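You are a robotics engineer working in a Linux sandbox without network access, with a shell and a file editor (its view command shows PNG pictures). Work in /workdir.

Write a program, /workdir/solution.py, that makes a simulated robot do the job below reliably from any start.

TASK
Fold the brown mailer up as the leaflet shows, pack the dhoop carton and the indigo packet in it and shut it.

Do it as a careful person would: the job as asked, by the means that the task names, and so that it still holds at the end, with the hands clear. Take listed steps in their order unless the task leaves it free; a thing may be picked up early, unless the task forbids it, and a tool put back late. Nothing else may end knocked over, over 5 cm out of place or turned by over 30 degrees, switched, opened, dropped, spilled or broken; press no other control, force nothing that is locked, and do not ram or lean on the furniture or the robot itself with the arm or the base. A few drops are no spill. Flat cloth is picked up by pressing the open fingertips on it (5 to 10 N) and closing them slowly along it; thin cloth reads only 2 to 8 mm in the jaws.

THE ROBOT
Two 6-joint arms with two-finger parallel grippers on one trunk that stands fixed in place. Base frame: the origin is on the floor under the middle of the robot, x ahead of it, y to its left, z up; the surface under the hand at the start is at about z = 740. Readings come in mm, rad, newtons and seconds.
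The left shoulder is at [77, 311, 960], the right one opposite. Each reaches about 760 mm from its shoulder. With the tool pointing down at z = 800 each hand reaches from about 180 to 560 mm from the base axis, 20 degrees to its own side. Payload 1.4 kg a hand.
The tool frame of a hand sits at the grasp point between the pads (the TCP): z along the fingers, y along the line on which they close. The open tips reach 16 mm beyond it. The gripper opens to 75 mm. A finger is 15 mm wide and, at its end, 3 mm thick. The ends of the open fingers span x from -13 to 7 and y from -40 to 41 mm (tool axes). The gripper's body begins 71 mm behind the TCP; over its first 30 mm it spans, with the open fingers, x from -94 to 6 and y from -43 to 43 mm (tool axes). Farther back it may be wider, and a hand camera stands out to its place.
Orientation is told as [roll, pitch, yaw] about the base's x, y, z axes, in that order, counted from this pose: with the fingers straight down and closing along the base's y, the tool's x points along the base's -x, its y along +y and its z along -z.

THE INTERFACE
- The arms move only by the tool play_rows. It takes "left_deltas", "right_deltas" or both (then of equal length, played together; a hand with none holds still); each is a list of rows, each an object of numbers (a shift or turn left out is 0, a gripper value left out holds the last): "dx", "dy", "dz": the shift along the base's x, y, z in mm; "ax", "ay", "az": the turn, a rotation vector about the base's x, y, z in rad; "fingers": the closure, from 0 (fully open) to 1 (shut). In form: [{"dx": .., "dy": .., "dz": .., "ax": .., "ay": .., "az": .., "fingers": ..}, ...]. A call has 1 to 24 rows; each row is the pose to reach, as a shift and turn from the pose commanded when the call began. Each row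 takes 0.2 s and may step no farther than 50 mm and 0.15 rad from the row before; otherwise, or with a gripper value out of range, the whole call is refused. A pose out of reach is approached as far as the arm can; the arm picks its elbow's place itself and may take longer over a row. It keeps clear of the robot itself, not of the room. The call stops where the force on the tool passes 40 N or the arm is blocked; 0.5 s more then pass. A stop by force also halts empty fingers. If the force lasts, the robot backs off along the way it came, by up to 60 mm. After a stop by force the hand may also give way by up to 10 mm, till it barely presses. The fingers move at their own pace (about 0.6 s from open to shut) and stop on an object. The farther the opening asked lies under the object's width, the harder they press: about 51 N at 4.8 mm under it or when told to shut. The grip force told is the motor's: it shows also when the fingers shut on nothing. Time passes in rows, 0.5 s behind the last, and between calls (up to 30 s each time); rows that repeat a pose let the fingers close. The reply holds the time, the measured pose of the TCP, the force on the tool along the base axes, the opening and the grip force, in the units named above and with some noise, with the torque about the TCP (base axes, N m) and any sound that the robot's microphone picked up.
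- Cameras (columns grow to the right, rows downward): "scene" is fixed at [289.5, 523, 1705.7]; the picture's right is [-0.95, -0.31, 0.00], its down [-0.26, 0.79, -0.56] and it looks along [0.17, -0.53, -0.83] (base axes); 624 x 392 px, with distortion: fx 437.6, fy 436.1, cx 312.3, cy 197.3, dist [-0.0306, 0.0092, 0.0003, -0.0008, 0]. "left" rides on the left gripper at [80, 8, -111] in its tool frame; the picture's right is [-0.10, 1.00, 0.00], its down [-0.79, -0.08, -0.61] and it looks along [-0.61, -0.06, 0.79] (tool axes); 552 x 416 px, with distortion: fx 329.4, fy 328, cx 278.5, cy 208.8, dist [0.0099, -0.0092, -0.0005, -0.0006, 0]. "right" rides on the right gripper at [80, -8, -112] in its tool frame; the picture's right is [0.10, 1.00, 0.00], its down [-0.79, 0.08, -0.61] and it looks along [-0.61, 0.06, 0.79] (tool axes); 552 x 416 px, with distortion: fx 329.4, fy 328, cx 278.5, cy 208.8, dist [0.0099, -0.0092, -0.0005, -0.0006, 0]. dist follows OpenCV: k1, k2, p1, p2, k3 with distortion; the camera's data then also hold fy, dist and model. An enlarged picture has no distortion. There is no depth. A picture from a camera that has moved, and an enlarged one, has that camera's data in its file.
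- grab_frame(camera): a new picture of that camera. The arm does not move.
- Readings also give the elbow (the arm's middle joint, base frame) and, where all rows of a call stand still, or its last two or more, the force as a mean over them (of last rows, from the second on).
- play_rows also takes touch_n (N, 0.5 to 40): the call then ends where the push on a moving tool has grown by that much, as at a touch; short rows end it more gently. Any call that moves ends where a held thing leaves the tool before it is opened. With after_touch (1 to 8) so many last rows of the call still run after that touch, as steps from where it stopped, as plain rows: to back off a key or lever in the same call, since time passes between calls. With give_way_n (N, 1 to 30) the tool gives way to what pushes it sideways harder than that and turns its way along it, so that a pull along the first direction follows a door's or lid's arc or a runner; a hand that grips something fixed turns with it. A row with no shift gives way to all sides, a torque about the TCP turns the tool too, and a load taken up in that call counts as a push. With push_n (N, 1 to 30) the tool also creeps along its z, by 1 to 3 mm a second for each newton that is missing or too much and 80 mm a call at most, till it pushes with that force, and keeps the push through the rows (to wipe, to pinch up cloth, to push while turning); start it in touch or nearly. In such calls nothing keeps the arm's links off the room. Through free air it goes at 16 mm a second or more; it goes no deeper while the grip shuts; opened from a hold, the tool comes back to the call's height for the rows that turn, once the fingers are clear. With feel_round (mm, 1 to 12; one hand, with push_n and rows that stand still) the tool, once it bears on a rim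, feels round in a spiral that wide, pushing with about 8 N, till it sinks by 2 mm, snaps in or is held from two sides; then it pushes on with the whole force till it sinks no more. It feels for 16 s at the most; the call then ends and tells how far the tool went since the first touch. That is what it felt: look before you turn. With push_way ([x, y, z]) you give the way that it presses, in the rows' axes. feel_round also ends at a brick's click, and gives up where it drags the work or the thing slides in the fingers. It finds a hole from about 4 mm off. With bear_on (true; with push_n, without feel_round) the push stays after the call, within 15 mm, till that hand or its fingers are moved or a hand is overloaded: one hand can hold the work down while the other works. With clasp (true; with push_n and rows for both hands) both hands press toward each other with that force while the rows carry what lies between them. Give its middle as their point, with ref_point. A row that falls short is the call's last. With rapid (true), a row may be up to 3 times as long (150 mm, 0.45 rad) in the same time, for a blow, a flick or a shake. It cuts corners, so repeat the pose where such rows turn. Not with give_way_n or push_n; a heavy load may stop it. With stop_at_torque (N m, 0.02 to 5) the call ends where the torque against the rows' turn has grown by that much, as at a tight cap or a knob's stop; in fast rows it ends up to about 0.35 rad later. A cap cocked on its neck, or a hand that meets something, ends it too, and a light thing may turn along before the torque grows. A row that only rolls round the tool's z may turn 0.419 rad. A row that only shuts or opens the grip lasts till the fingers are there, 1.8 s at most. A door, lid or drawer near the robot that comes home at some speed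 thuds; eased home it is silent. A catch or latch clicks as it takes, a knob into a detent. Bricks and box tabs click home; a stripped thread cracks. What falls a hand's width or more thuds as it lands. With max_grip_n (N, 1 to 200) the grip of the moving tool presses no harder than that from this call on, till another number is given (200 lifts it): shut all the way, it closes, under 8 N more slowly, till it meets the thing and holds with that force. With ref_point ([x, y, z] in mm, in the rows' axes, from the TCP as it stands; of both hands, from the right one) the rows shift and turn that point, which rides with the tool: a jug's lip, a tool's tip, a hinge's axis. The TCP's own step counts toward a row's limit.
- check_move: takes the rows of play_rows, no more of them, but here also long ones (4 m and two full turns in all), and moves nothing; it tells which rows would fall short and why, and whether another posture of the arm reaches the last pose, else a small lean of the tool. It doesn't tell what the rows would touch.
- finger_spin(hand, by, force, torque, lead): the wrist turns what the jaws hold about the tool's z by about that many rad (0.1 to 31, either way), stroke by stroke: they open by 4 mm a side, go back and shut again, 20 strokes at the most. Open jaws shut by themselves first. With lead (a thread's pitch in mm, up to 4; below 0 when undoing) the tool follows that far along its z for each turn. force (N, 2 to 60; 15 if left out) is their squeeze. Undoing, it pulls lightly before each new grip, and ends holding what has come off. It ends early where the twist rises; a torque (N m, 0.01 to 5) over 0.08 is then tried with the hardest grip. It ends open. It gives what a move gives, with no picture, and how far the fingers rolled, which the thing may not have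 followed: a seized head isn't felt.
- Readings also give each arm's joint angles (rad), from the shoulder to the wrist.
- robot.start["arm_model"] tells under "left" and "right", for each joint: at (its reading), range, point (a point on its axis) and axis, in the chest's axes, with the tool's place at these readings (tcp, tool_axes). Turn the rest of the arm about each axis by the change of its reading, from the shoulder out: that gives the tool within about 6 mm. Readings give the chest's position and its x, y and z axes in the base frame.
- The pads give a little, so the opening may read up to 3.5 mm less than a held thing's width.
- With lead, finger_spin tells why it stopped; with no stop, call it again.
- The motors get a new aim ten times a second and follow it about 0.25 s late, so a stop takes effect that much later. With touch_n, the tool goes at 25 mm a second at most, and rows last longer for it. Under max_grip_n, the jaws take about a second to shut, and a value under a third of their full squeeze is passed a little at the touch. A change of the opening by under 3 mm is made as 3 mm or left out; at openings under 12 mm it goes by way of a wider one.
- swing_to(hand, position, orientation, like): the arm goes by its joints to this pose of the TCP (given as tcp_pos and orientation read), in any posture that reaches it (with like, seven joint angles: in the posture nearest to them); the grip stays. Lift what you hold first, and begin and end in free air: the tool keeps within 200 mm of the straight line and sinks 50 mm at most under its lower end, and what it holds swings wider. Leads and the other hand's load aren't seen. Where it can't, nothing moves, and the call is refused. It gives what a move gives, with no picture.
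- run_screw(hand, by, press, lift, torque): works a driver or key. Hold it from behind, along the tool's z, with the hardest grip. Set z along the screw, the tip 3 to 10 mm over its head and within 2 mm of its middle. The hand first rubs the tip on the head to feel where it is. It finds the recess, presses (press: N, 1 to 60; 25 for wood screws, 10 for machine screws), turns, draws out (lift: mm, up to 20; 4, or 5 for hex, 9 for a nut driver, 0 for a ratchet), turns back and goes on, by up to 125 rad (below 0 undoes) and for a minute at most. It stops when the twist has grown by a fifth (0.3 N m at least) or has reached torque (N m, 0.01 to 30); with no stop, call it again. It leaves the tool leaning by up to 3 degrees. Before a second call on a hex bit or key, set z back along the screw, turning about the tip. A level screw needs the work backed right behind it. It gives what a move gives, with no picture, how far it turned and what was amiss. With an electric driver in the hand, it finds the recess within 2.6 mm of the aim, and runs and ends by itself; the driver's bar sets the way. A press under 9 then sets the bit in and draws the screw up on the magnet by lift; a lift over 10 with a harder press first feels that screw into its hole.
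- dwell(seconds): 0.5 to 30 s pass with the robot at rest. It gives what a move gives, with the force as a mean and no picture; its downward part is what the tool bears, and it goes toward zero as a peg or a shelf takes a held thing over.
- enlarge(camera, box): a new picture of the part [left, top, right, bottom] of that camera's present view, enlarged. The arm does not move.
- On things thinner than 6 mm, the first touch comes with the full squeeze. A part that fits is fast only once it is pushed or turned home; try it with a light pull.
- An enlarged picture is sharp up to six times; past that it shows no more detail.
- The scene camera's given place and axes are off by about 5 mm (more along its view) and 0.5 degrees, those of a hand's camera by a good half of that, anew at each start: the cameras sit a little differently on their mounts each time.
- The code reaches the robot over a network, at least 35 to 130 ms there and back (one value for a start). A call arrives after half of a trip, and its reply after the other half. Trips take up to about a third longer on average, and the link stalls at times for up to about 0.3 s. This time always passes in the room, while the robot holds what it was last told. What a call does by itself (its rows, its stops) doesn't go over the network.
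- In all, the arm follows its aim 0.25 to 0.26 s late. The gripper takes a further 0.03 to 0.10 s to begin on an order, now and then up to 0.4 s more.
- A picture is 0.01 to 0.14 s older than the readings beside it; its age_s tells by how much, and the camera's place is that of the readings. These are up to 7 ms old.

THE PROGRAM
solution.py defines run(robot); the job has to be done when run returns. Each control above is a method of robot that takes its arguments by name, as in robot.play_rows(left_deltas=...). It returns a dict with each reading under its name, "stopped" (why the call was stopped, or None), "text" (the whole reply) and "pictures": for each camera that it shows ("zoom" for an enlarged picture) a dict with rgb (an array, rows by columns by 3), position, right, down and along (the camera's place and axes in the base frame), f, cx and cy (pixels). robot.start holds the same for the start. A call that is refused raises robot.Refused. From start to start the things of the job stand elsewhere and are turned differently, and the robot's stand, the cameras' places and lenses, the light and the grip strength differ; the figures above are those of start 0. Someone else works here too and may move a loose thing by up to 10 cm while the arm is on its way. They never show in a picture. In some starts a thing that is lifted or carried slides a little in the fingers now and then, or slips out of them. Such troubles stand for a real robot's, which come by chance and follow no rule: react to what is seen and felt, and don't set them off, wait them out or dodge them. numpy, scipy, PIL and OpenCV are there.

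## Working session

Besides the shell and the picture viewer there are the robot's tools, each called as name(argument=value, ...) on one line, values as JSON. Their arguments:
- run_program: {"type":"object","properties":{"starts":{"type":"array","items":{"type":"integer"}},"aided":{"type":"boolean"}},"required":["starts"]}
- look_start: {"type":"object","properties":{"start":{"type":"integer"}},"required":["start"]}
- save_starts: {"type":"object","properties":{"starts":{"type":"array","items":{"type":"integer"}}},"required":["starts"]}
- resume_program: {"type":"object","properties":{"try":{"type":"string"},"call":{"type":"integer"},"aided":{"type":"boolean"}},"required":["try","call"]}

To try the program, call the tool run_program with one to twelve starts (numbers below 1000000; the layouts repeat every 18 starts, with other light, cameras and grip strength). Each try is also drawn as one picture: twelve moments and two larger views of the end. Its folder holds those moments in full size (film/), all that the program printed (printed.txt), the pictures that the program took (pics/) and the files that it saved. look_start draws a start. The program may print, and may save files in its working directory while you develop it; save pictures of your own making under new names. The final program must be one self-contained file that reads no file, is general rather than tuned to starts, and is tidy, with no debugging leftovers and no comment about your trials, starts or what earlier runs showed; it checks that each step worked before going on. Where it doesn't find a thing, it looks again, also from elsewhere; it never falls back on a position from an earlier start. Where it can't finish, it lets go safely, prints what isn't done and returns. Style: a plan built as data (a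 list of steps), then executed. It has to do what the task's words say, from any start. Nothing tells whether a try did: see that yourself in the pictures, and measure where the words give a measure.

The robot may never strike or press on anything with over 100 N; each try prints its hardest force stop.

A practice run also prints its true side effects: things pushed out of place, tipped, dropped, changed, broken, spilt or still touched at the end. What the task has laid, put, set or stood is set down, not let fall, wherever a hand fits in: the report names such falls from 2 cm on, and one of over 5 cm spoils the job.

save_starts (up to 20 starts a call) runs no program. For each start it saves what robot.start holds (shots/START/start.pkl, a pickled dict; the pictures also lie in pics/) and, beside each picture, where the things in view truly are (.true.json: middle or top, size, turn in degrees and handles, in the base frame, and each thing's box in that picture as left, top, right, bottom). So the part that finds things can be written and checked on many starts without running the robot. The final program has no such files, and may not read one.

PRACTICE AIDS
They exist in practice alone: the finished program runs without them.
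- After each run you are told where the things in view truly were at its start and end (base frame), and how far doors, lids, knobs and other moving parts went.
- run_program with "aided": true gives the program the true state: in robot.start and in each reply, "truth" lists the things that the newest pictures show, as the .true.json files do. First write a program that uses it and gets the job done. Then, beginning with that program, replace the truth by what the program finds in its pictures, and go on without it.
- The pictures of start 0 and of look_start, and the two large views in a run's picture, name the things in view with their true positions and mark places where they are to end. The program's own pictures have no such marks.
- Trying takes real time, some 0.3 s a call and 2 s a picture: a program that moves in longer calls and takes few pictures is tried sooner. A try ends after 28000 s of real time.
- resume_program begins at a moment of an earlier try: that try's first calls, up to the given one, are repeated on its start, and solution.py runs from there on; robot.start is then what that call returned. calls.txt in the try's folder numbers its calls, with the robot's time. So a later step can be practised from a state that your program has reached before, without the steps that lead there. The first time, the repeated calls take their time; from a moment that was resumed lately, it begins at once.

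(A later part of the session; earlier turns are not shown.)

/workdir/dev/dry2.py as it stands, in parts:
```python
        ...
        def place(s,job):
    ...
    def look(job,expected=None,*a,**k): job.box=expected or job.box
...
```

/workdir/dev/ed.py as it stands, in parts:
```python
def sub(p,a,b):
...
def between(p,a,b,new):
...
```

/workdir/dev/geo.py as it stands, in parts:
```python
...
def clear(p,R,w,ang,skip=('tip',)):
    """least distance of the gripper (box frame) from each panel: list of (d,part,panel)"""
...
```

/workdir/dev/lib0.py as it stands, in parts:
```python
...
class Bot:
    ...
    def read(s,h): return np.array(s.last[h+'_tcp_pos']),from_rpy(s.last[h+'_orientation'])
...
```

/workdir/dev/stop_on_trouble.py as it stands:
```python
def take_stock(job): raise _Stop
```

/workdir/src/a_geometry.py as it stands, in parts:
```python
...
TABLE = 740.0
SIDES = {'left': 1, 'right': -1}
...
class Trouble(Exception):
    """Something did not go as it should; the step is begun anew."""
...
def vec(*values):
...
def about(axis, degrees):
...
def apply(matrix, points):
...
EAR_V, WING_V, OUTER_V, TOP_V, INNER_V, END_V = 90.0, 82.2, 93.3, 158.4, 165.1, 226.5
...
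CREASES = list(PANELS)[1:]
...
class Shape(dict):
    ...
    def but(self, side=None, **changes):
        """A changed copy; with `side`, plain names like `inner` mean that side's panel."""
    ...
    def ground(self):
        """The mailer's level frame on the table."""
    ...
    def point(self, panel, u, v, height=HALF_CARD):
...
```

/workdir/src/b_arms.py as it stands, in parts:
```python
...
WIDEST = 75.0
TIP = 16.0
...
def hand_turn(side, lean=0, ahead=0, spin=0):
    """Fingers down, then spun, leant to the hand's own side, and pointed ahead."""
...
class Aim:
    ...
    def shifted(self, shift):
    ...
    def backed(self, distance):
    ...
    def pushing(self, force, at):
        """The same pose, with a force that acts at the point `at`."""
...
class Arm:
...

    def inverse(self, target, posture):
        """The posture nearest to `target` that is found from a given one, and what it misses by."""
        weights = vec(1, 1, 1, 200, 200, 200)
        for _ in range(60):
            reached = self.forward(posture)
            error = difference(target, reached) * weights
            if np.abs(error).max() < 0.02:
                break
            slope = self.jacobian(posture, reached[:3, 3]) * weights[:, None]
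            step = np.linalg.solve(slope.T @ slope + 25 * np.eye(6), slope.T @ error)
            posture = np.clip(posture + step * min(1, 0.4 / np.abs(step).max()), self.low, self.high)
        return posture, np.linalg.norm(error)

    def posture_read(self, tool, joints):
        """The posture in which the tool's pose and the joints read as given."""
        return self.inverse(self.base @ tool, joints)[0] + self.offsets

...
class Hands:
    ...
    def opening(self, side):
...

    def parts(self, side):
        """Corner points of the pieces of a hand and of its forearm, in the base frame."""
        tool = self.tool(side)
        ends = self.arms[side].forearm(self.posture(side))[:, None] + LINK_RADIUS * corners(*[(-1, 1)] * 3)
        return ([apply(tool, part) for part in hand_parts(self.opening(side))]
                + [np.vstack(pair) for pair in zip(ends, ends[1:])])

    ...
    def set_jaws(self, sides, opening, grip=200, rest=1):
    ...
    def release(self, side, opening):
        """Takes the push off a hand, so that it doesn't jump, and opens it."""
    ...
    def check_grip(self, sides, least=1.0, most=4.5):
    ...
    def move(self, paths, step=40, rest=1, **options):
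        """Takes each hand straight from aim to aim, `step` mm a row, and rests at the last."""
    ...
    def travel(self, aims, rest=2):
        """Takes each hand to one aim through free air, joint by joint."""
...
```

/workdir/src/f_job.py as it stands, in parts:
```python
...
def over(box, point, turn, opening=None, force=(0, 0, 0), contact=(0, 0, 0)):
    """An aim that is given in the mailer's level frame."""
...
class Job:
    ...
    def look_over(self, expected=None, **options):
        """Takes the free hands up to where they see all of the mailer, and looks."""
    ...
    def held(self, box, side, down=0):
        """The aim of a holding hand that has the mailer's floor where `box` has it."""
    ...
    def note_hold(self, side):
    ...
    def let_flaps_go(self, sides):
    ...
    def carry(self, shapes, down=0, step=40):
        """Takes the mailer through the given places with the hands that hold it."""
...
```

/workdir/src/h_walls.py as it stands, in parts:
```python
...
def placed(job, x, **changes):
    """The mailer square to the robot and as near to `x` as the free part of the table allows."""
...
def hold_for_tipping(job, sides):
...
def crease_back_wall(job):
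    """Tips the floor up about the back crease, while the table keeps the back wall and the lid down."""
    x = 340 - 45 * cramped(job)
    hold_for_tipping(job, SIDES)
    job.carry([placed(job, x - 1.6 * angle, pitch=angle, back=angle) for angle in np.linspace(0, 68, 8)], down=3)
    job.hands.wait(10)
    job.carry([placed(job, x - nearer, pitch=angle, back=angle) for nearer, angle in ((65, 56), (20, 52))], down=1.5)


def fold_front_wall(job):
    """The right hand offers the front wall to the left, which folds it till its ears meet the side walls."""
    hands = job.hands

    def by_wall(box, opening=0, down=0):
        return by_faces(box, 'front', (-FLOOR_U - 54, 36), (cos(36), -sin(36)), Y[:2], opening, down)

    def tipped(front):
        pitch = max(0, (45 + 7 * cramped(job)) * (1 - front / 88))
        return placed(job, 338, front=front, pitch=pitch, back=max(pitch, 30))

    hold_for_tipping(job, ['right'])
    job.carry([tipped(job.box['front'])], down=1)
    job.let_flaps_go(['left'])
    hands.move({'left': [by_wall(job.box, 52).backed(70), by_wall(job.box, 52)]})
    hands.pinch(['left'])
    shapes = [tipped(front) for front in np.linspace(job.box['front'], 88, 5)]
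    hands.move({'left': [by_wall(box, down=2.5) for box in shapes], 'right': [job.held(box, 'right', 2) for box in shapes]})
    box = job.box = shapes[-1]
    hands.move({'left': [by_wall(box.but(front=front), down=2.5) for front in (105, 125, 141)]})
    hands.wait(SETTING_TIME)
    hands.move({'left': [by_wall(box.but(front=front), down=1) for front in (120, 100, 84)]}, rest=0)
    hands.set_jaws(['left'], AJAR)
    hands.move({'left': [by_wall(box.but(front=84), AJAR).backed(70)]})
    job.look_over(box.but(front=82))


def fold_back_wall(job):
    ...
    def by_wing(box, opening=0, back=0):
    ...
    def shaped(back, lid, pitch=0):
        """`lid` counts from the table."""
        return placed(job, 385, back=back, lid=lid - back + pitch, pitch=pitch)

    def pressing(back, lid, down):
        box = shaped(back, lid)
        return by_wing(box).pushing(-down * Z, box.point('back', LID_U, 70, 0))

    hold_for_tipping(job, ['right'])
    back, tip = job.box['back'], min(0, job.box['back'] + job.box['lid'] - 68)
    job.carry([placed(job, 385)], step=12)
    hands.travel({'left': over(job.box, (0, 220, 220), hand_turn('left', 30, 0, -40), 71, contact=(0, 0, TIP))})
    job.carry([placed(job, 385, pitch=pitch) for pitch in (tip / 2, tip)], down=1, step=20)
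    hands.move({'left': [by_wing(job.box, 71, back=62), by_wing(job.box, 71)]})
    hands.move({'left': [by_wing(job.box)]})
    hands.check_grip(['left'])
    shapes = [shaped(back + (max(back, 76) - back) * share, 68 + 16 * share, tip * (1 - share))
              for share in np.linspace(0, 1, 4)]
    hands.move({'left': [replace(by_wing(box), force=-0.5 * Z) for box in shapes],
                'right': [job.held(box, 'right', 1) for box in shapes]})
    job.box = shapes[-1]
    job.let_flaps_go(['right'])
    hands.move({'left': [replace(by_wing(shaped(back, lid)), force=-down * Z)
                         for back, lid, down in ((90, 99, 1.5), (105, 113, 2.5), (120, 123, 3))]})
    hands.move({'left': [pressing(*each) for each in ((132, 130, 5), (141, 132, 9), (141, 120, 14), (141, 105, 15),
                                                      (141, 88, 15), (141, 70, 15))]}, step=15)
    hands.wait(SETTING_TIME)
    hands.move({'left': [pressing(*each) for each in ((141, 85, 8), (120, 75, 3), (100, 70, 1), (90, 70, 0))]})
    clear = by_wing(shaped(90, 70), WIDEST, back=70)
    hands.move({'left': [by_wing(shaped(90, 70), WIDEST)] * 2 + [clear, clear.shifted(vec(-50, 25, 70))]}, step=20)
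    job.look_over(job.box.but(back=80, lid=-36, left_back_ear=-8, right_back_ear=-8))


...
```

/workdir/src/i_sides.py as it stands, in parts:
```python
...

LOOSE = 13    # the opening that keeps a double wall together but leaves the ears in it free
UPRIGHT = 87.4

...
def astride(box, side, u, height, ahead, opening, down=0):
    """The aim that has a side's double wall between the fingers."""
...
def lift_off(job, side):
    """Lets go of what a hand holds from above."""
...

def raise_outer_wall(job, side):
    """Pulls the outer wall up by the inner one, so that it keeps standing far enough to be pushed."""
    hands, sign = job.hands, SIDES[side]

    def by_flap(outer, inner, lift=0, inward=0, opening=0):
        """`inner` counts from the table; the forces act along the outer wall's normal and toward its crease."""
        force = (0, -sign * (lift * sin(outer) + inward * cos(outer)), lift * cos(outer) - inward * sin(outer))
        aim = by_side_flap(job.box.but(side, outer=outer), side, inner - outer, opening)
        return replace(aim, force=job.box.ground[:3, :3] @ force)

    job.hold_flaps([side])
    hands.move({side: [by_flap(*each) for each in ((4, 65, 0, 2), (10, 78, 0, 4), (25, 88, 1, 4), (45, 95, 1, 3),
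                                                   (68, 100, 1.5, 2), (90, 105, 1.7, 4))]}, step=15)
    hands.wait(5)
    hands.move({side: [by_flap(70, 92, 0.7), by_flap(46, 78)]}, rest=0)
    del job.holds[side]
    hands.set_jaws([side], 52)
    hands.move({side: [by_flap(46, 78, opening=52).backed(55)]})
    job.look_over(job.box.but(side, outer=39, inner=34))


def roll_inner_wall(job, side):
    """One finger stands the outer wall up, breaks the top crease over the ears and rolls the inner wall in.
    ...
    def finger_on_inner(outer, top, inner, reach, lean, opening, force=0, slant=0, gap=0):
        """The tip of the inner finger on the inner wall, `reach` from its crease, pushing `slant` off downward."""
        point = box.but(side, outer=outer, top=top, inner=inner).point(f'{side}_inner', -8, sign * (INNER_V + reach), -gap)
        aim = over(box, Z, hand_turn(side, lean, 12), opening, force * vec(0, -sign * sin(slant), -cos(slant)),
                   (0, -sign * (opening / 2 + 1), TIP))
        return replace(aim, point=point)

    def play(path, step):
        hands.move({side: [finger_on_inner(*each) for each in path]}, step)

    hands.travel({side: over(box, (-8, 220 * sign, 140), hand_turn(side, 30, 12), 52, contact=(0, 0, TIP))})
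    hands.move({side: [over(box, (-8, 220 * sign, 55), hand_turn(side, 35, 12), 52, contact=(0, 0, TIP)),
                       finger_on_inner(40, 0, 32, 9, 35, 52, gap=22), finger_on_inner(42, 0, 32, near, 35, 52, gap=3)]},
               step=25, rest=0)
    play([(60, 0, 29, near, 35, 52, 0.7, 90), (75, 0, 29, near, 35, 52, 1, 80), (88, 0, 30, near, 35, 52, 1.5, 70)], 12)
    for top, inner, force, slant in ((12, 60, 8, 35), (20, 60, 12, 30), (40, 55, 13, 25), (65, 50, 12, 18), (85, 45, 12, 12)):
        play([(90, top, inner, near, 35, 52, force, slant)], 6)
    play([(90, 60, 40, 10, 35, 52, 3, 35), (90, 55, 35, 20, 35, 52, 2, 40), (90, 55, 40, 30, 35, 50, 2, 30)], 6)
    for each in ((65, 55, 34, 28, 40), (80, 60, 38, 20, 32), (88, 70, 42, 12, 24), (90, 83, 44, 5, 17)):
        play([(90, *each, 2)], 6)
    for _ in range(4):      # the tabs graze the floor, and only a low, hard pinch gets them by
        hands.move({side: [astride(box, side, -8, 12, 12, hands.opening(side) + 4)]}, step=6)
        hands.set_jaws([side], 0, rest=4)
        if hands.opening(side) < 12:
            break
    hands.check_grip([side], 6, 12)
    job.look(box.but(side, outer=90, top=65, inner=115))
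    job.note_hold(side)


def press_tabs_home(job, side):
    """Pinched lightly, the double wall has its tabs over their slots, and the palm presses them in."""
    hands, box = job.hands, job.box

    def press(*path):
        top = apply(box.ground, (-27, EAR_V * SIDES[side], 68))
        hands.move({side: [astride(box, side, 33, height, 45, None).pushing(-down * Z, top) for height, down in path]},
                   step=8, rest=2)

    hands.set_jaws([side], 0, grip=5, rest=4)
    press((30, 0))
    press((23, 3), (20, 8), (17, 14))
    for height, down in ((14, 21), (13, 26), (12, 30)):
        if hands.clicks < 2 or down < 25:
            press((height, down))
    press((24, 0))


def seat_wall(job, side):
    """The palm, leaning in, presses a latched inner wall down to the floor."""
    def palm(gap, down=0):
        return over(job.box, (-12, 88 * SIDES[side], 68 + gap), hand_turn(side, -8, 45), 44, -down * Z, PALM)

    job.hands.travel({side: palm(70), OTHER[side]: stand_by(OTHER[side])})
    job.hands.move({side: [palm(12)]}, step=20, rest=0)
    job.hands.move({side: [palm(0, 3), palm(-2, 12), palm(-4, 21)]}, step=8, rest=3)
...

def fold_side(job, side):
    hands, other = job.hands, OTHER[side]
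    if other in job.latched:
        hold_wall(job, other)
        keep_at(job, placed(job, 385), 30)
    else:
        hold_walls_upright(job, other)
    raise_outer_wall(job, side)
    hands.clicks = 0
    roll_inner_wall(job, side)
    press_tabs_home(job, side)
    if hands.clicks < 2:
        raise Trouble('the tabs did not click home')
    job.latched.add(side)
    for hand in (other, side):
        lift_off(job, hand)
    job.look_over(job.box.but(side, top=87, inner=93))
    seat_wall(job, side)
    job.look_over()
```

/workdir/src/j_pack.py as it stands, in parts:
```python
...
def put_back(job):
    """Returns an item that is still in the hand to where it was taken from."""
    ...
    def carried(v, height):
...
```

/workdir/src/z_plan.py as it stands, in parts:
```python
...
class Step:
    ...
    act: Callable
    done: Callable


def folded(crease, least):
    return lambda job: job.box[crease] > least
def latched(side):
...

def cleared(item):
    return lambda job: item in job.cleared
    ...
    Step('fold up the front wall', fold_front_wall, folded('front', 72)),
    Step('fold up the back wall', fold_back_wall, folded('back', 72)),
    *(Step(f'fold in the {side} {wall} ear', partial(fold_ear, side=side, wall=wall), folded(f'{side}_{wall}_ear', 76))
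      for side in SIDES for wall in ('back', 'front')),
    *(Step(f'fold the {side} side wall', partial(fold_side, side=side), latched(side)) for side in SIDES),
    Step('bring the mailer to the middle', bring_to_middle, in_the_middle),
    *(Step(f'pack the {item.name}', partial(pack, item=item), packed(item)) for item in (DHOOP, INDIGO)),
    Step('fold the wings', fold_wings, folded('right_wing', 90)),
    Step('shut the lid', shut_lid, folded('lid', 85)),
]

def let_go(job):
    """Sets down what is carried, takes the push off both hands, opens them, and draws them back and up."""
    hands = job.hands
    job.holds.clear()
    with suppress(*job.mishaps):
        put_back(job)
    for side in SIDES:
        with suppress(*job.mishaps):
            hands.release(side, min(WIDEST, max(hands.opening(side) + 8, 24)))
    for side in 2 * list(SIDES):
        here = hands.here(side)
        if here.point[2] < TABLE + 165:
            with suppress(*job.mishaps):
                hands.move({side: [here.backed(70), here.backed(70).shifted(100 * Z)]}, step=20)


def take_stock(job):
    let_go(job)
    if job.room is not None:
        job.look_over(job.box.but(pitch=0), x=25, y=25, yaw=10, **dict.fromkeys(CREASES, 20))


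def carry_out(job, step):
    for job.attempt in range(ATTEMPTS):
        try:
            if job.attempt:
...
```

```bash
cd /workdir; cat dev/ed.py; cat > /tmp/e.py <<'E'
exec(open('/workdir/dev/ed.py').read())
p='src/b_arms.py'
sub(p,'''    def inverse(self, target, posture):
        """The posture nearest to `target` that is found from a given one, and what it misses by."""
''','''    def inverse(self, target, posture, overrun=0):
        """The posture nearest to `target` that is found from a given one, and what it misses by."""
''')
sub(p,'''            posture = np.clip(posture + step * min(1, 0.4 / np.abs(step).max()), self.low, self.high)
''','''            posture = posture + step * min(1, 0.4 / np.abs(step).max())
            posture = np.clip(posture, self.low - overrun, self.high + overrun)
''')
sub(p,"return self.inverse(self.base @ tool, joints)[0] + self.offsets","return self.inverse(self.base @ tool, joints, overrun=0.3)[0] + self.offsets")
sub(p,'''    def parts(self, side):
''','''    def force(self, side):
        return np.linalg.norm(self.readings[f'{side}_ft_force'])

    def parts(self, side):
''')
p='src/h_walls.py'
sub(p,'''        return placed(job, 385, back=back, lid=lid - back + pitch, pitch=pitch)
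''','''        return place.but(back=back, lid=lid - back + pitch, pitch=pitch)
''')
sub(p,'''    job.carry([placed(job, 385)], step=12)
''','''    place = placed(job, 385)
    job.carry([place], step=12)
''')
sub(p,"job.carry([placed(job, 385, pitch=pitch) for pitch in (tip / 2, tip)], down=1, step=20)","job.carry([place.but(pitch=pitch) for pitch in (tip / 2, tip)], down=1, step=20)")
sub(p,"job.look_over(job.box.but(back=80, lid=-36, left_back_ear=-8, right_back_ear=-8))","job.look_over(job.box.but(back=80, lid=-36, left_back_ear=-8, right_back_ear=-8), others=[place.but(lid=45)])")
p='src/i_sides.py'
sub(p,"LOOSE = 13    # the opening that keeps a double wall together but leaves the ears in it free\n","")
between(p,"def press_tabs_home","def fold_side",'''def press_tabs_home(job, side):
    """Pinched lightly, the double wall has its tabs over their slots, and the palm presses them in.
    The wall's top swings inward as it goes down, so the palm rolls along with it."""
    hands, box, sign = job.hands, job.box, SIDES[side]

    def press(height, down=0):
        aim = astride(box, side, 33, height, 45, None)
        aim.turn = about(box.ground[:3, 0], sign * max(0, down - 14) / 4) @ aim.turn
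        force = box.ground[:3, :3] @ vec(0, -sign * max(0, down - 6) / 2, -down)
        hands.move({side: [aim.pushing(force, apply(box.ground, (-27, EAR_V * sign, 68)))]}, step=8, rest=2)

    hands.set_jaws([side], 17, rest=2)
    press(22)
    hands.set_jaws([side], 0, rest=4)
    hands.check_grip([side], 6, 12)
    hands.set_jaws([side], 0, grip=5, rest=4)
    with suppress(Trouble):
        for down in (8, 14, 18, 21, 24, 27, 30):
            press(19.5 - down / 4, down)
            if hands.force(side) > (27 if hands.clicks >= 2 else 33):
                break
    press(24)


''')
sub(p,'''    hands.check_grip([side], 6, 12)
    job.look(box.but(side, outer=90, top=65, inner=115))
    job.note_hold(side)
''','''    hands.check_grip([side], 6, 12)
    job.box = box.but(side, outer=90, top=65, inner=115)
    job.note_hold(side)
''')
sub(p,'''    raise_outer_wall(job, side)
    hands.clicks = 0
    roll_inner_wall(job, side)
    press_tabs_home(job, side)
    if hands.clicks < 2:
        raise Trouble('the tabs did not click home')
    job.latched.add(side)
    for hand in (other, side):
        lift_off(job, hand)
    job.look_over(job.box.but(side, top=87, inner=93))
    seat_wall(job, side)
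    job.look_over()
''','''    if job.box[f'{side}_outer'] < 28:
        raise_outer_wall(job, side)
    hands.clicks = 0
    roll_inner_wall(job, side)
    for _ in range(2):
        press_tabs_home(job, side)
        if hands.clicks >= 2:
            break
    else:
        raise Trouble('the tabs did not click home')
    job.latched.add(side)
    for hand in (other, side):
        lift_off(job, hand)
    job.look_over(job.box.but(side, top=90, inner=90))
''')
sub(p,'''    hands.travel({side: over(box, (-8, 220 * sign, 140), hand_turn(side, 30, 12), 52, contact=(0, 0, TIP))})
    hands.move({side: [over(box, (-8, 220 * sign, 55), hand_turn(side, 35, 12), 52, contact=(0, 0, TIP)),
                       finger_on_inner(40, 0, 32, 9, 35, 52, gap=22), finger_on_inner(42, 0, 32, near, 35, 52, gap=3)]},
               step=25, rest=0)
    play([(60, 0, 29, near, 35, 52, 0.7, 90), (75, 0, 29, near, 35, 52, 1, 80), (88, 0, 30, near, 35, 52, 1.5, 70)], 12)
    for top, inner, force, slant in ((12, 60, 8, 35), (20, 60, 12, 30), (40, 55, 13, 25), (65, 50, 12, 18), (85, 45, 12, 12)):
        play([(90, top, inner, near, 35, 52, force, slant)], 6)
    play([(90, 60, 40, 10, 35, 52, 3, 35), (90, 55, 35, 20, 35, 52, 2, 40), (90, 55, 40, 30, 35, 50, 2, 30)], 6)
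''','''    def beside(out, height, lean=35):
        return over(box, (-8, out * sign, height), hand_turn(side, lean, 12), 52, contact=(0, 0, TIP))

    hands.travel({side: beside(220, 140, 30)})
    if box[f'{side}_top'] + box[f'{side}_inner'] > 65:      # rolled before: the outer finger stands it up
        hands.move({side: [beside(165, 68), beside(120, 66), beside(82, 56)]}, step=12, rest=0)
    else:
        hands.move({side: [beside(220, 55), finger_on_inner(40, 0, 32, 9, 35, 52, gap=22),
                           finger_on_inner(42, 0, 32, near, 35, 52, gap=3)]}, step=25, rest=0)
        play([(60, 0, 29, near, 35, 52, 0.7, 90), (75, 0, 29, near, 35, 52, 1, 80), (88, 0, 30, near, 35, 52, 1.5, 70)], 12)
        for top, inner, *push in ((12, 60, 8, 35), (20, 60, 12, 30), (40, 55, 13, 25), (65, 50, 12, 18), (85, 45, 12, 12)):
            play([(90, top, inner, near, 35, 52, *push)], 6)
        play([(90, 60, 40, 10, 35, 52, 3, 35), (90, 55, 35, 20, 35, 52, 2, 40)], 6)
    play([(90, 55, 40, 30, 35, 50, 2, 30)], 6)
''')
p='src/z_plan.py'
sub(p,'''    done: Callable

''','''    done: Callable
    halfway: tuple = ()      # folds with which a failed attempt may leave the mailer

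''')
sub(p,'''def cleared(item):''','''def half_rolled(side):
    return [dict(zip((f'{side}_outer', f'{side}_top', f'{side}_inner'), folds))
            for folds in ((40, 0, 34), (50, 35, 70), (50, 55, 40), (68, 35, 75), (88, 65, 112))]


def half_shut():
    return [dict(lid=lid, flap=flap, left_wing=103, right_wing=103)
            for lid, flap in ((-15, 0), (15, 0), (15, 60), (54, 0), (54, 60), (70, 100))]


def cleared(item):''')
sub(p,"fold_back_wall, folded('back', 72)),","fold_back_wall, folded('back', 72),\n         [dict(back=30, lid=0), dict(back=30, lid=45), dict(back=55, lid=0)]),")
sub(p,"partial(fold_side, side=side), latched(side)) for side in SIDES),","partial(fold_side, side=side), latched(side), half_rolled(side))\n      for side in SIDES),")
sub(p,"fold_wings, folded('right_wing', 90)),","fold_wings, folded('right_wing', 90),\n         [dict(lid=-20, left_wing=left, right_wing=right) for left, right in ((0, 0), (103, 0), (103, 103))]),")
sub(p,"shut_lid, folded('lid', 85)),","shut_lid, folded('lid', 85), half_shut()),")
between(p,"def let_go","def carry_out",'''def let_go(job):
    """Sets down what is carried. Then each hand, a holding one last, is eased, opened and drawn back and up."""
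    hands, holding = job.hands, list(job.holds)
    job.holds.clear()
    with suppress(*job.mishaps):
        put_back(job)
    for side in [side for side in SIDES if side not in holding] + holding[::-1]:
        with suppress(*job.mishaps):
            hands.release(side, min(WIDEST, max(hands.opening(side) + 8, 24)))
        for _ in range(2):
            here = hands.here(side)
            if here.point[2] < TABLE + 165:
                with suppress(*job.mishaps):
                    hands.move({side: [here.backed(70), here.backed(70).shifted(100 * Z)]}, step=20)


def take_stock(job, step):
    let_go(job)
    if job.room is not None:
        box = job.box.but(pitch=0)
        job.look_over(box, others=[box.but(**folds) for folds in step.halfway], x=25, y=25, yaw=10,
                      **dict.fromkeys(CREASES, 20))


''')
sub(p,"                take_stock(job)\n","                take_stock(job, step)\n")
E
python3 /tmp/e.py; sed -i 's/take_stock(job)/take_stock(job,step)/' dev/stop_on_trouble.py; ./b; OMP_NUM_THREADS=1 timeout 560 python3 dev/dry2.py 10 11 14 2>&1 | cut -c1-220 | tail -30
```

```text
def sub(p,a,b):
    s=open(p).read(); assert a in s,(p,a); open(p,'w').write(s.replace(a,b))
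def between(p,a,b,new):
    s=open(p).read(); i=s.index(a); j=s.index(b,i+1) if b else len(s); open(p,'w').write(s[:i]+new+s[j:])
--- 10: 308 calls 
  see that the dhoop carton is out of the way: [put (180, 15, 0) [525. 268. 740.] 0]
  fold up the back wall: [lim rj3 3]
  pack the dhoop carton: [put (180, 15, 0) [395.   0. 743.] 0]
  pack the indigo packet: [put (0, 15, 0) [395.   0. 761.] 0]
--- 11: 310 calls 
  see that the dhoop carton is out of the way: [put (0, 15, 0) [480. 206. 740.] 0]
  raise the side flaps: [shelf l 5]
  fold up the front wall: [lim lj4 0]
  fold up the back wall: [shelf r -15] [IK r -1] [lim rj3 0] [shelf l 3]
  pack the dhoop carton: [put (0, 15, 0) [395.   0. 743.] 0]
  pack the indigo packet: [put (0, 15, 0) [395.   0. 761.] 0]
--- 14: 293 calls 
  raise the side flaps: [shelf l 8]
  fold up the front wall: [lim lj4 0]
  fold up the back wall: [lim rj3 3] [shelf r 7]
  pack the dhoop carton: [put (0, 15, 0) [385.   0. 743.] 0]
  pack the indigo packet: [put (0, 15, 0) [385.   0. 761.] 0]
```

```bash
cd /workdir; cat > /tmp/e.py <<'E'
exec(open('/workdir/dev/ed.py').read())
p='src/h_walls.py'
between(p,"    hold_for_tipping(job, ['right'])\n    back, tip","    hands.move({'left': [by_wing(job.box, 71, back=62)",'''    hold_for_tipping(job, SIDES)
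    back, tip = job.box['back'], min(0, job.box['back'] + job.box['lid'] - 68)
    job.carry([placed(job, 385, pitch=tip * share) for share in (0, 0.5, 1)], down=1, step=15)
    job.let_flaps_go(['left'])
    place = job.box
    hands.travel({'left': over(place, (0, 220, 220), hand_turn('left', 30, 0, -40), 71, contact=(0, 0, TIP))}, rest=0)
''')
sub(p,"others=[place.but(lid=45)])","others=[shaped(back, back + 45)])")
E
python3 /tmp/e.py; ./b; OMP_NUM_THREADS=1 timeout 560 python3 dev/dry2.py 10 11 14 0 2>&1 | grep -E "^---|back wall" | cut -c1-220; ./b "runs/094_start47:fold up the back wall" spy=2 moves=1 in=fold_back "stop=left back ear" +dev/stop_on_trouble.py
```

```text
--- 10: 312 calls 
--- 11: 312 calls 
--- 14: 295 calls 
--- 0: 318 calls 
resume runs/094_start47 107 fold up the back wall
```

resume_program(try="runs/094_start47", call=107, aided=true)

```text
start 47: the program ran to its end; ended at 248 s after 35 calls; force stops 0; side effects: none; picture: runs/100_start47/film.png
truly, at the start (base frame, mm): brown mailer middle [275.0, -99.0, 741.0], turned -75.0 degrees; dhoop carton middle [391.0, 204.0, 749.0], turned -109.0 degrees; brown mailer inside top [278.0, -98.0, 743.0], turned -75.0 degrees; indigo packet middle [533.0, -332.0, 751.0], turned 0.0 degrees; brown mailer left outer wall middle [241.0, 22.0, 741.0], turned to -0.0 degrees (shut 90.0, open 0.0); brown mailer right wall top middle [317.0, -255.0, 741.0], turned to 0.0 degrees (shut 90.0, open 0.0); brown mailer right inner wall middle [327.0, -289.0, 741.0], turned to 0.0 degrees (shut 90.0, open 0.0); brown mailer left wall top middle [232.0, 57.0, 741.0], turned to 0.0 degrees (shut 90.0, open 0.0); brown mailer left back ear middle [329.0, 35.0, 741.0], turned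 to 0.0 degrees (shut 90.0, open 0.0); brown mailer right outer wall middle [308.0, -221.0, 741.0], turned to -0.0 degrees (shut 90.0, open 0.0); brown mailer left inner wall middle [222.0, 91.0, 741.0], turned to 0.0 degrees (shut 90.0, open 0.0); brown mailer right back ear middle [389.0, -187.0, 741.0], turned to 0.0 degrees (shut 90.0, open 0.0); brown mailer left front ear middle [160.0, -11.0, 741.0], turned to -0.0 degrees (shut 90.0, open 0.0); brown mailer right front ear middle [220.0, -233.0, 741.0], turned to -0.0 degrees (shut 90.0, open 0.0); brown mailer back wall middle [361.0, -75.0, 741.0], turned to -0.0 degrees (shut 90.0, open 0.0); brown mailer left lid wing middle [417.0, 50.0, 741.0], turned to 0.0 degrees (shut 90.0, open 0.0)
truly, at the end (base frame, mm): brown mailer middle [335.0, -68.0, 742.0], turned -85.0 degrees; dhoop carton middle [481.0, 202.0, 749.0], turned -109.0 degrees; brown mailer inside top [339.0, -67.0, 743.0], turned -85.0 degrees; indigo packet middle [533.0, -332.0, 751.0], turned 0.0 degrees; brown mailer left lid wing middle [455.0, 50.0, 824.0], turned to -1.3 degrees (shut 90.0, open 0.0); brown mailer tuck flap middle [488.0, -54.0, 905.0], turned to -0.0 degrees (shut 90.0, open 0.0); brown mailer right lid wing middle [474.0, -161.0, 825.0], turned to 1.0 degrees (shut 90.0, open 0.0); brown mailer lid middle [464.0, -56.0, 824.0], turned to 46.3 degrees (shut 90.0, open 0.0); brown mailer right front ear middle [285.0, -188.0, 772.0], turned to -1.0 degrees (shut 90.0, open 0.0); brown mailer left front ear middle [264.0, 41.0, 772.0], turned to -1.0 degrees (shut 90.0, open 0.0); brown mailer left back ear middle [408.0, 55.0, 756.0], turned to 1.2 degrees (shut 90.0, open 0.0); brown mailer front wall middle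 [275.0, -73.0, 773.0], turned to 82.1 degrees (shut 90.0, open 0.0); brown mailer right back ear middle [430.0, -174.0, 756.0], turned to 0.6 degrees (shut 90.0, open 0.0); brown mailer left inner wall middle [318.0, 123.0, 761.0], turned to 33.1 degrees (shut 90.0, open 0.0); brown mailer right outer wall middle [347.0, -193.0, 742.0], turned to -0.0 degrees (shut 90.0, open 0.0); brown mailer left outer wall middle [324.0, 58.0, 742.0], turned to 0.4 degrees (shut 90.0, open 0.0)
truly, parts that move: brown mailer left outer wall turns from 90 (shut) to 0 (open) degrees: -0 at the start, -4.3 to 2.5 on the way, 0.4 at the end; brown mailer right wall top turns from 90 (shut) to 0 (open) degrees: 0 at the start, 0 to 9.3 on the way, 1.3 at the end; brown mailer right inner wall turns from 90 (shut) to 0 (open) degrees: 0 at the start, 0 to 62.7 on the way, 31.5 at the end; brown mailer left wall top turns from 90 (shut) to 0 (open) degrees: 0 at the start, -0.3 to 12.5 on the way, 2 at the end; brown mailer left back ear turns from 90 (shut) to 0 (open) degrees: 0 at the start, 0 to 1.3 on the way, 1.2 at the end; brown mailer right outer wall turns from 90 (shut) to 0 (open) degrees: -0 at the start, -4.5 to 4.8 on the way, -0 at the end; brown mailer left inner wall turns from 90 (shut) to 0 (open) degrees: 0 at the start, 0 to 60.4 on the way, 33.1 at the end; brown mailer right back ear turns from 90 (shut) to 0 (open) degrees: 0 at the start, 0 to 1.1 on the way, 0.6 at the end
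```

```bash
cd /workdir; ./sm 100 | head -30 | cut -c1-200
```

```text
== fold up the back wall call 107 t=195 real 0
112 carry r [36,-176,59] e [4,0,6] F [0,-2,3] w2.2 g52 l [31,176,56] e [2,-3,4] F [0,2,4] w2.2 g52 | 375,-51,1 y0.2 p-29 r0 F=82 lt=7 li=58 rt=6 ri=59
114 let_flaps l [-19,191,45] e [-2,1,-2] F [0,0,1] w38.2 g0 | 373,-51,0 y1.0 p-30 r-0 F=82 lt=2 li=34 rt=7 ri=59
116 let_flaps l [-47,233,90] e [3,1,1] F [3,-1,-4] w38.2 g0 | 372,-51,1 y1.2 p-30 r-0 F=82 B=29 lt=2 li=34 rt=7 ri=59
118 fold_back l [-1,221,218] e [-1,1,-2] F [-7,1,-4] w71.2 g0 | 373,-51,0 y1.2 p-30 r-0 F=82 B=29 lt=2 li=34 rt=7 ri=59
120 fold_back l [76,89,178] e [-1,-1,-1] F [9,1,0] w71.2 g0 | 372,-50,0 y1.3 p-30 r0 B=29 rt=7 ri=59
122 fold_back l [77,90,181] e [1,0,3] F [-2,1,1] w2.1 g51 | 372,-50,0 y1.5 p-30 r0 B=37 L=2 rt=7 ri=59
124 fold_back l [80,91,123] e [3,1,10] F [4,0,3] w2.1 g51 r [6,-176,30] e [4,1,7] F [-2,-2,4] w2.1 g52 | 371,-51,1 y3.1 p6 r-1 B=65 L=24 lw=-2 lo=2 ro=-3 rt=7 ri=61
126 let_flaps r [3,-189,15] e [0,1,1] F [0,1,1] w38.1 g0 | 371,-51,1 y3.3 p0 r-1 B=59 L=24 lw=-2 rt=2 ri=32
128 let_flaps r [1,-230,63] e [-2,2,-3] F [2,-1,-2] w38.1 g0 | 370,-51,1 y3.3 p0 r-1 B=59 L=24 lw=-2 rt=2 ri=32
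130 fold_back l [9,88,114] e [22,-9,30] F [3,0,6] w2.1 g51 | 351,-48,0 y-1.3 p-0 r-0 L=63 lw=2 lt=2 li=33 rt=2 ri=32
132 fold_back l [25,111,62] e [9,-19,41] F [-4,3,12] w2.1 g51 | 281,-47,1 y7.9 p30 r0 B=29 L=72 lw=-5 lt=2 li=33 rt=2 ri=32
136 fold_back l [74,92,111] e [0,2,-4] F [-2,0,0] w2.1 g52 | 333,-69,18 y5.1 p-2 r-5 B=29 L=40 lw=-2 rt=2 ri=32
138 fold_back l [26,184,181] e [2,0,-3] F [3,0,-1] w74.5 g0 | 335,-68,0 y5.3 p-0 r-0 lt=2 li=33 ri=32
140 fold_back l [-32,91,194] e [0,1,-1] F [-1,0,0] w74.5 g0 r [-32,-91,191] e [0,-1,-4] F [1,0,-1] w75.0 g0 | 335,-68,0 y5.3 p-0 r-0 F=82 L=46 li=33
look 142 fold_back_wall q0.90 n546 err[1.7 -0.1 -0.2] 335,-68,0 y5.3 p-0 r-0 F=82 L=46(-5) li=33(+8)
!! fold up the back wall: it did not work
stopped
end real 129
```

```bash
cd /workdir; cat > /tmp/e.py <<'E'
exec(open('/workdir/dev/ed.py').read())
p='src/h_walls.py'
sub(p,"shaped(back + (max(back, 76) - back) * share, 68 + 16 * share, tip * (1 - share))","shaped(back + (96 - back) * share, 68 + 16 * share, tip * (1 - share))")
sub(p,"((90, 99, 1.5), (105, 113, 2.5), (120, 123, 3))","((105, 99, 1.5), (114, 113, 2.5), (124, 123, 3))")
E
python3 /tmp/e.py; ./b; OMP_NUM_THREADS=1 timeout 560 python3 dev/dry2.py 10 11 0 2>&1 | grep -E "^---|back wall" | cut -c1-220; ./b "runs/094_start47:fold up the back wall" spy=2 moves=1 in=fold_back "stop=left back ear" +dev/stop_on_trouble.py
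```

```text
--- 10: 312 calls 
--- 11: 312 calls 
--- 0: 318 calls 
resume runs/094_start47 107 fold up the back wall
```

resume_program(try="runs/094_start47", call=107, aided=true)

```text
start 47: the program ran to its end; ended at 248 s after 35 calls; force stops 0; side effects: none; picture: runs/101_start47/film.png
truly, at the start (base frame, mm): brown mailer middle [275.0, -99.0, 741.0], turned -75.0 degrees; dhoop carton middle [391.0, 204.0, 749.0], turned -109.0 degrees; brown mailer inside top [278.0, -98.0, 743.0], turned -75.0 degrees; indigo packet middle [533.0, -332.0, 751.0], turned 0.0 degrees; brown mailer left outer wall middle [241.0, 22.0, 741.0], turned to -0.0 degrees (shut 90.0, open 0.0); brown mailer right wall top middle [317.0, -255.0, 741.0], turned to 0.0 degrees (shut 90.0, open 0.0); brown mailer right inner wall middle [327.0, -289.0, 741.0], turned to 0.0 degrees (shut 90.0, open 0.0); brown mailer left wall top middle [232.0, 57.0, 741.0], turned to 0.0 degrees (shut 90.0, open 0.0); brown mailer left back ear middle [329.0, 35.0, 741.0], turned to 0.0 degrees (shut 90.0, open 0.0); brown mailer right outer wall middle [308.0, -221.0, 741.0], turned to -0.0 degrees (shut 90.0, open 0.0); brown mailer left inner wall middle [222.0, 91.0, 741.0], turned to 0.0 degrees (shut 90.0, open 0.0); brown mailer right back ear middle [389.0, -187.0, 741.0], turned to 0.0 degrees (shut 90.0, open 0.0); brown mailer left front ear middle [160.0, -11.0, 741.0], turned to -0.0 degrees (shut 90.0, open 0.0); brown mailer right front ear middle [220.0, -233.0, 741.0], turned to -0.0 degrees (shut 90.0, open 0.0); brown mailer back wall middle [361.0, -75.0, 741.0], turned to -0.0 degrees (shut 90.0, open 0.0); brown mailer left lid wing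 middle [417.0, 50.0, 741.0], turned to 0.0 degrees (shut 90.0, open 0.0)
truly, at the end (base frame, mm): brown mailer middle [336.0, -67.0, 741.0], turned -85.0 degrees; dhoop carton middle [481.0, 202.0, 749.0], turned -109.0 degrees; brown mailer inside top [340.0, -66.0, 743.0], turned -85.0 degrees; indigo packet middle [533.0, -332.0, 751.0], turned 0.0 degrees; brown mailer left lid wing middle [457.0, 51.0, 825.0], turned to -1.2 degrees (shut 90.0, open 0.0); brown mailer right lid wing middle [476.0, -160.0, 825.0], turned to 1.0 degrees (shut 90.0, open 0.0); brown mailer tuck flap middle [492.0, -52.0, 904.0], turned to -0.0 degrees (shut 90.0, open 0.0); brown mailer lid middle [466.0, -54.0, 825.0], turned to 43.7 degrees (shut 90.0, open 0.0); brown mailer right front ear middle [286.0, -187.0, 772.0], turned to -1.0 degrees (shut 90.0, open 0.0); brown mailer left front ear middle [264.0, 42.0, 772.0], turned to -1.0 degrees (shut 90.0, open 0.0); brown mailer left back ear middle [409.0, 56.0, 757.0], turned to 1.2 degrees (shut 90.0, open 0.0); brown mailer front wall middle [276.0, -72.0, 773.0], turned to 82.0 degrees (shut 90.0, open 0.0); brown mailer right back ear middle [430.0, -173.0, 757.0], turned to 0.6 degrees (shut 90.0, open 0.0); brown mailer left inner wall middle [318.0, 124.0, 761.0], turned to 33.2 degrees (shut 90.0, open 0.0); brown mailer right outer wall middle [348.0, -192.0, 742.0], turned to 0.0 degrees (shut 90.0, open 0.0); brown mailer left outer wall middle [324.0, 59.0, 742.0], turned to 0.3 degrees (shut 90.0, open 0.0)
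truly, parts that move: brown mailer left outer wall turns from 90 (shut) to 0 (open) degrees: -0 at the start, -0 to 1.8 on the way, 0.3 at the end; brown mailer right wall top turns from 90 (shut) to 0 (open) degrees: 0 at the start, 0 to 8.2 on the way, 1.4 at the end; brown mailer right inner wall turns from 90 (shut) to 0 (open) degrees: 0 at the start, 0 to 60.5 on the way, 31.6 at the end; brown mailer left wall top turns from 90 (shut) to 0 (open) degrees: 0 at the start, 0 to 6 on the way, 1.9 at the end; brown mailer left back ear turns from 90 (shut) to 0 (open) degrees: 0 at the start, 0 to 1.3 on the way, 1.2 at the end; brown mailer right outer wall turns from 90 (shut) to 0 (open) degrees: -0 at the start, -2.8 to 1.4 on the way, 0 at the end; brown mailer left inner wall turns from 90 (shut) to 0 (open) degrees: 0 at the start, 0 to 58.9 on the way, 33.2 at the end; brown mailer right back ear turns from 90 (shut) to 0 (open) degrees: 0 at the start, 0 to 1 on the way, 0.6 at the end
```

```bash
cd /workdir; ./sm 101 120 | head -30 | cut -c1-200
```

```text
120 fold_back l [76,90,176] e [-1,0,-2] F [7,0,0] w71.2 g0 | 373,-51,1 y1.8 p-31 r-0 B=29 rt=8 ri=58
122 fold_back l [77,90,182] e [1,0,3] F [-3,0,0] w2.1 g51 | 372,-51,1 y2.1 p-31 r0 B=36 L=2 lw=-2 rt=8 ri=58
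124 fold_back l [63,93,127] e [9,2,13] F [4,2,6] w2.1 g51 r [4,-175,30] e [2,2,7] F [-5,-1,3] w2.1 g52 | 366,-51,1 y4.3 p6 r-1 B=71 L=19 lw=-3 lo=2 ro=-3 rt=7 ri=60
126 let_flaps r [3,-190,15] e [0,1,1] F [-2,0,0] w38.1 g0 | 365,-51,1 y4.0 p-0 r-1 B=65 L=19 lw=-3 rt=2 ri=32
128 let_flaps r [0,-230,64] e [-3,2,-2] F [1,0,-2] w38.1 g0 | 365,-51,1 y4.0 p-0 r-1 B=65 L=19 lw=-3 rt=2 ri=32
130 fold_back l [8,87,115] e [25,-9,33] F [2,0,5] w2.1 g51 | 355,-50,1 y-0.7 p-0 r-1 L=61 lw=2 lt=2 rt=2 ri=32
132 fold_back l [29,109,62] e [12,-21,42] F [-1,2,10] w2.1 g51 | 284,-45,1 y6.5 p31 r0 B=30 L=73 lw=-4 lt=2 li=34 rt=2 ri=32
136 fold_back l [74,92,111] e [0,2,-3] F [-3,1,0] w2.1 g51 | 333,-67,15 y5.4 p-3 r-5 B=30 L=38 lw=-3 rt=2 ri=32
138 fold_back l [27,185,180] e [2,0,-4] F [2,-1,-1] w74.5 g0 | 336,-67,-0 y5.3 p0 r-0 lt=2 li=33 ri=32
140 fold_back l [-31,90,194] e [0,1,0] F [0,1,0] w74.5 g0 r [-32,-90,190] e [-1,-1,-4] F [0,0,-1] w75.0 g0 | 336,-67,-0 y5.3 p0 r-0 F=82 L=44 li=33
look 142 fold_back_wall q0.90 n545 err[1.6 -0.2 -0.2] 336,-67,-0 y5.3 p0 r-0 F=82 L=44(-5) li=33(+8)
!! fold up the back wall: it did not work
stopped
end real 128
```

```bash
cd /workdir; cat > /tmp/e.py <<'E'
exec(open('/workdir/dev/ed.py').read())
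p='src/h_walls.py'
between(p,"    shapes = [shaped(back + (96 - back)","    job.box = shapes[-1]\n    job.let_flaps_go(['right'])",'''    # Pressed down before the back wall stands, the lid would fold instead: so the floor stays a little tipped.
    shapes = [shaped(*each) for each in np.linspace((back, 68, tip), (90, 88, -8), 4)]
    hands.move({'left': [by_wing(box) for box in shapes], 'right': [job.held(box, 'right', 1) for box in shapes]})
''')
sub(p,'''    hands.move({'left': [replace(by_wing(shaped(back, lid)), force=-down * Z)
                         for back, lid, down in ((105, 99, 1.5), (114, 113, 2.5), (124, 123, 3))]})
''','''    hands.move({'left': [replace(by_wing(shaped(back, lid)), force=-down * Z)
                         for back, lid, down in ((105, 95, 1.5), (114, 111, 2.5), (124, 123, 3))]})
''')
sub(p,"job.look_over(job.box.but(back=80, lid=-36, left_back_ear=-8, right_back_ear=-8), others","job.look_over(shaped(80, 44).but(left_back_ear=-8, right_back_ear=-8), others")
sub(p,"others=[shaped(back, back + 45)]","others=[shaped(30, 75)]")
sub(p,"    job.box = shapes[-1]\n    job.let_flaps_go(['right'])\n","    job.box = shapes[-1]\n    job.let_flaps_go(['right'])\n    place = job.box\n")
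E
python3 /tmp/e.py; sed -n '/^def fold_back_wall/,/^def fold_ear/p' src/h_walls.py; ./b "runs/094_start47:fold up the back wall" spy=2 moves=1 in=fold_back "stop=left back ear" +dev/stop_on_trouble.py
```

```text
def fold_back_wall(job):
    """The left hand folds the back wall by the lid, which it also bends back out of the way."""
    hands = job.hands

    def by_wing(box, opening=0, back=0):
        aim = by_faces(box, 'left_wing', (180, 104 + back), (-cos(62), -sin(62)), (-1, 0), opening)
        if opening:     # open jaws come in steeper than the lid stands, to keep the wrist off the table
            aim.turn = about(box.ground[:3, 1], min(0, box['back'] + box['lid'] - box['pitch'] - 77)) @ aim.turn
        return aim

    def shaped(back, lid, pitch=0):
        """`lid` counts from the table."""
        return place.but(back=back, lid=lid - back + pitch, pitch=pitch)

    def pressing(back, lid, down):
        box = shaped(back, lid)
        return by_wing(box).pushing(-down * Z, box.point('back', LID_U, 70, 0))

    hold_for_tipping(job, SIDES)
    back, tip = job.box['back'], min(0, job.box['back'] + job.box['lid'] - 68)
    job.carry([placed(job, 385, pitch=tip * share) for share in (0, 0.5, 1)], down=1, step=15)
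    job.let_flaps_go(['left'])
    place = job.box
    hands.travel({'left': over(place, (0, 220, 220), hand_turn('left', 30, 0, -40), 71, contact=(0, 0, TIP))}, rest=0)
    hands.move({'left': [by_wing(job.box, 71, back=62), by_wing(job.box, 71)]})
    hands.move({'left': [by_wing(job.box)]})
    hands.check_grip(['left'])
    # Pressed down before the back wall stands, the lid would fold instead: so the floor stays a little tipped.
    shapes = [shaped(*each) for each in np.linspace((back, 68, tip), (90, 88, -8), 4)]
    hands.move({'left': [by_wing(box) for box in shapes], 'right': [job.held(box, 'right', 1) for box in shapes]})
    job.box = shapes[-1]
    job.let_flaps_go(['right'])
    place = job.box
    hands.move({'left': [replace(by_wing(shaped(back, lid)), force=-down * Z)
                         for back, lid, down in ((105, 95, 1.5), (114, 111, 2.5), (124, 123, 3))]})
    hands.move({'left': [pressing(*each) for each in ((132, 130, 5), (141, 132, 9), (141, 120, 14), (141, 105, 15),
                                                      (141, 88, 15), (141, 70, 15))]}, step=15)
    hands.wait(SETTING_TIME)
    hands.move({'left': [pressing(*each) for each in ((141, 85, 8), (120, 75, 3), (100, 70, 1), (90, 70, 0))]})
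    clear = by_wing(shaped(90, 70), WIDEST, back=70)
    hands.move({'left': [by_wing(shaped(90, 70), WIDEST)] * 2 + [clear, clear.shifted(vec(-50, 25, 70))]}, step=20)
    job.look_over(shaped(80, 44).but(left_back_ear=-8, right_back_ear=-8), others=[shaped(30, 75)])


def fold_ear(job, side, wall):
resume runs/094_start47 107 fold up the back wall
```

resume_program(try="runs/094_start47", call=107, aided=true)

```text
start 47: the program ran to its end; ended at 247 s after 35 calls; force stops 0; side effects: none; picture: runs/102_start47/film.png
truly, at the start (base frame, mm): brown mailer middle [275.0, -99.0, 741.0], turned -75.0 degrees; dhoop carton middle [391.0, 204.0, 749.0], turned -109.0 degrees; brown mailer inside top [278.0, -98.0, 743.0], turned -75.0 degrees; indigo packet middle [533.0, -332.0, 751.0], turned 0.0 degrees; brown mailer left outer wall middle [241.0, 22.0, 741.0], turned to -0.0 degrees (shut 90.0, open 0.0); brown mailer right wall top middle [317.0, -255.0, 741.0], turned to 0.0 degrees (shut 90.0, open 0.0); brown mailer right inner wall middle [327.0, -289.0, 741.0], turned to 0.0 degrees (shut 90.0, open 0.0); brown mailer left wall top middle [232.0, 57.0, 741.0], turned to 0.0 degrees (shut 90.0, open 0.0); brown mailer left back ear middle [329.0, 35.0, 741.0], turned to 0.0 degrees (shut 90.0, open 0.0); brown mailer right outer wall middle [308.0, -221.0, 741.0], turned to -0.0 degrees (shut 90.0, open 0.0); brown mailer left inner wall middle [222.0, 91.0, 741.0], turned to 0.0 degrees (shut 90.0, open 0.0); brown mailer right back ear middle [389.0, -187.0, 741.0], turned to 0.0 degrees (shut 90.0, open 0.0); brown mailer left front ear middle [160.0, -11.0, 741.0], turned to -0.0 degrees (shut 90.0, open 0.0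); brown mailer right front ear middle [220.0, -233.0, 741.0], turned to -0.0 degrees (shut 90.0, open 0.0); brown mailer back wall middle [361.0, -75.0, 741.0], turned to -0.0 degrees (shut 90.0, open 0.0); brown mailer left lid wing middle [417.0, 50.0, 741.0], turned to 0.0 degrees (shut 90.0, open 0.0)
truly, at the end (base frame, mm): brown mailer middle [333.0, -55.0, 741.0], turned -86.0 degrees; dhoop carton middle [481.0, 202.0, 749.0], turned -109.0 degrees; brown mailer inside top [337.0, -54.0, 743.0], turned -86.0 degrees; indigo packet middle [533.0, -332.0, 751.0], turned 0.0 degrees; brown mailer left lid wing middle [457.0, 60.0, 827.0], turned to -1.3 degrees (shut 90.0, open 0.0); brown mailer right lid wing middle [470.0, -152.0, 827.0], turned to 1.0 degrees (shut 90.0, open 0.0); brown mailer tuck flap middle [491.0, -44.0, 906.0], turned to -0.0 degrees (shut 90.0, open 0.0); brown mailer lid middle [463.0, -46.0, 827.0], turned to 39.2 degrees (shut 90.0, open 0.0); brown mailer right front ear middle [280.0, -173.0, 772.0], turned to -1.0 degrees (shut 90.0, open 0.0); brown mailer left back ear middle [408.0, 65.0, 758.0], turned to 1.2 degrees (shut 90.0, open 0.0); brown mailer left front ear middle [265.0, 56.0, 772.0], turned to -1.0 degrees (shut 90.0, open 0.0); brown mailer right back ear middle [423.0, -164.0, 758.0], turned to 0.9 degrees (shut 90.0, open 0.0); brown mailer right outer wall middle [341.0, -180.0, 742.0], turned to 0.0 degrees (shut 90.0, open 0.0); brown mailer left inner wall middle [321.0, 136.0, 761.0], turned to 33.0 degrees (shut 90.0, open 0.0); brown mailer left outer wall middle [325.0, 71.0, 742.0], turned to 0.3 degrees (shut 90.0, open 0.0); brown mailer front wall middle [272.0, -59.0, 773.0], turned to 82.2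 degrees (shut 90.0, open 0.0)
truly, parts that move: brown mailer left outer wall turns from 90 (shut) to 0 (open) degrees: -0 at the start, -0 to 1.2 on the way, 0.3 at the end; brown mailer right wall top turns from 90 (shut) to 0 (open) degrees: 0 at the start, 0 to 7.9 on the way, 1.4 at the end; brown mailer right inner wall turns from 90 (shut) to 0 (open) degrees: 0 at the start, 0 to 61 on the way, 31.3 at the end; brown mailer left wall top turns from 90 (shut) to 0 (open) degrees: 0 at the start, 0 to 8.7 on the way, 2 at the end; brown mailer left back ear turns from 90 (shut) to 0 (open) degrees: 0 at the start, 0 to 1.3 on the way, 1.2 at the end; brown mailer right outer wall turns from 90 (shut) to 0 (open) degrees: -0 at the start, -0.1 to 1 on the way, 0 at the end; brown mailer left inner wall turns from 90 (shut) to 0 (open) degrees: 0 at the start, 0 to 59 on the way, 33 at the end; brown mailer right back ear turns from 90 (shut) to 0 (open) degrees: 0 at the start, 0 to 1 on the way, 0.9 at the end
```

```bash
cd /workdir; ./sm 102 120 | head -30 | cut -c1-200
```

```text
120 fold_back l [77,91,177] e [0,1,-1] F [4,0,0] w71.1 g0 | 370,-39,1 y0.4 p-32 r-0 B=29 rt=3 ri=60
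122 fold_back l [77,89,182] e [0,0,4] F [-4,0,0] w2.3 g52 | 371,-39,1 y0.3 p-32 r0 B=35 L=2 rt=4 ri=58
124 fold_back l [52,89,138] e [4,-1,5] F [6,-1,1] w2.3 g52 r [-6,-169,35] e [-3,7,3] F [-3,0,1] w2.1 g52 | 368,-42,2 y1.6 p-3 r-1 B=75 L=11 lw=-2 rt=7 ri=55
126 let_flaps r [1,-189,23] e [0,1,1] F [0,0,0] w38.1 g0 | 368,-42,2 y1.6 p-3 r-1 B=75 L=11 lw=-2 rt=2 ri=32
128 let_flaps r [-9,-230,71] e [-2,2,-3] F [1,1,-2] w38.1 g0 | 368,-42,2 y1.6 p-3 r-1 B=75 L=11 lw=-2 rt=2 ri=32
130 fold_back l [9,88,116] e [26,-9,33] F [1,1,8] w2.3 g52 | 363,-40,0 y0.4 p-0 r-0 B=72 L=56 lt=2 li=33 rt=2 ri=32
132 fold_back l [33,111,61] e [17,-19,41] F [-2,2,10] w2.4 g52 | 291,-37,0 y8.1 p34 r0 B=33 L=73 lw=-5 lt=2 li=33 rt=2 ri=32
136 fold_back l [74,92,111] e [0,2,-3] F [-3,0,1] w2.3 g52 | 331,-57,15 y3.6 p-2 r-6 B=33 L=35 rt=2 ri=32
138 fold_back l [26,184,181] e [2,-1,-4] F [2,0,0] w74.7 g0 | 333,-55,-0 y3.8 p-0 r-0 lt=2 li=33 ri=31
140 fold_back l [-31,90,194] e [0,1,0] F [-1,1,-1] w74.7 g0 r [-32,-90,193] e [-1,0,-2] F [-1,-1,-1] w75.0 g0 | 333,-55,-0 y3.9 p0 r0 F=82 L=39 li=33
look 142 fold_back_wall q0.94 n523 err[1.5 -0.2 -0.4] 333,-55,-0 y3.9 p0 r0 F=82 L=39(-5) li=33(+8)
!! fold up the back wall: it did not work
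stopped
end real 129
```

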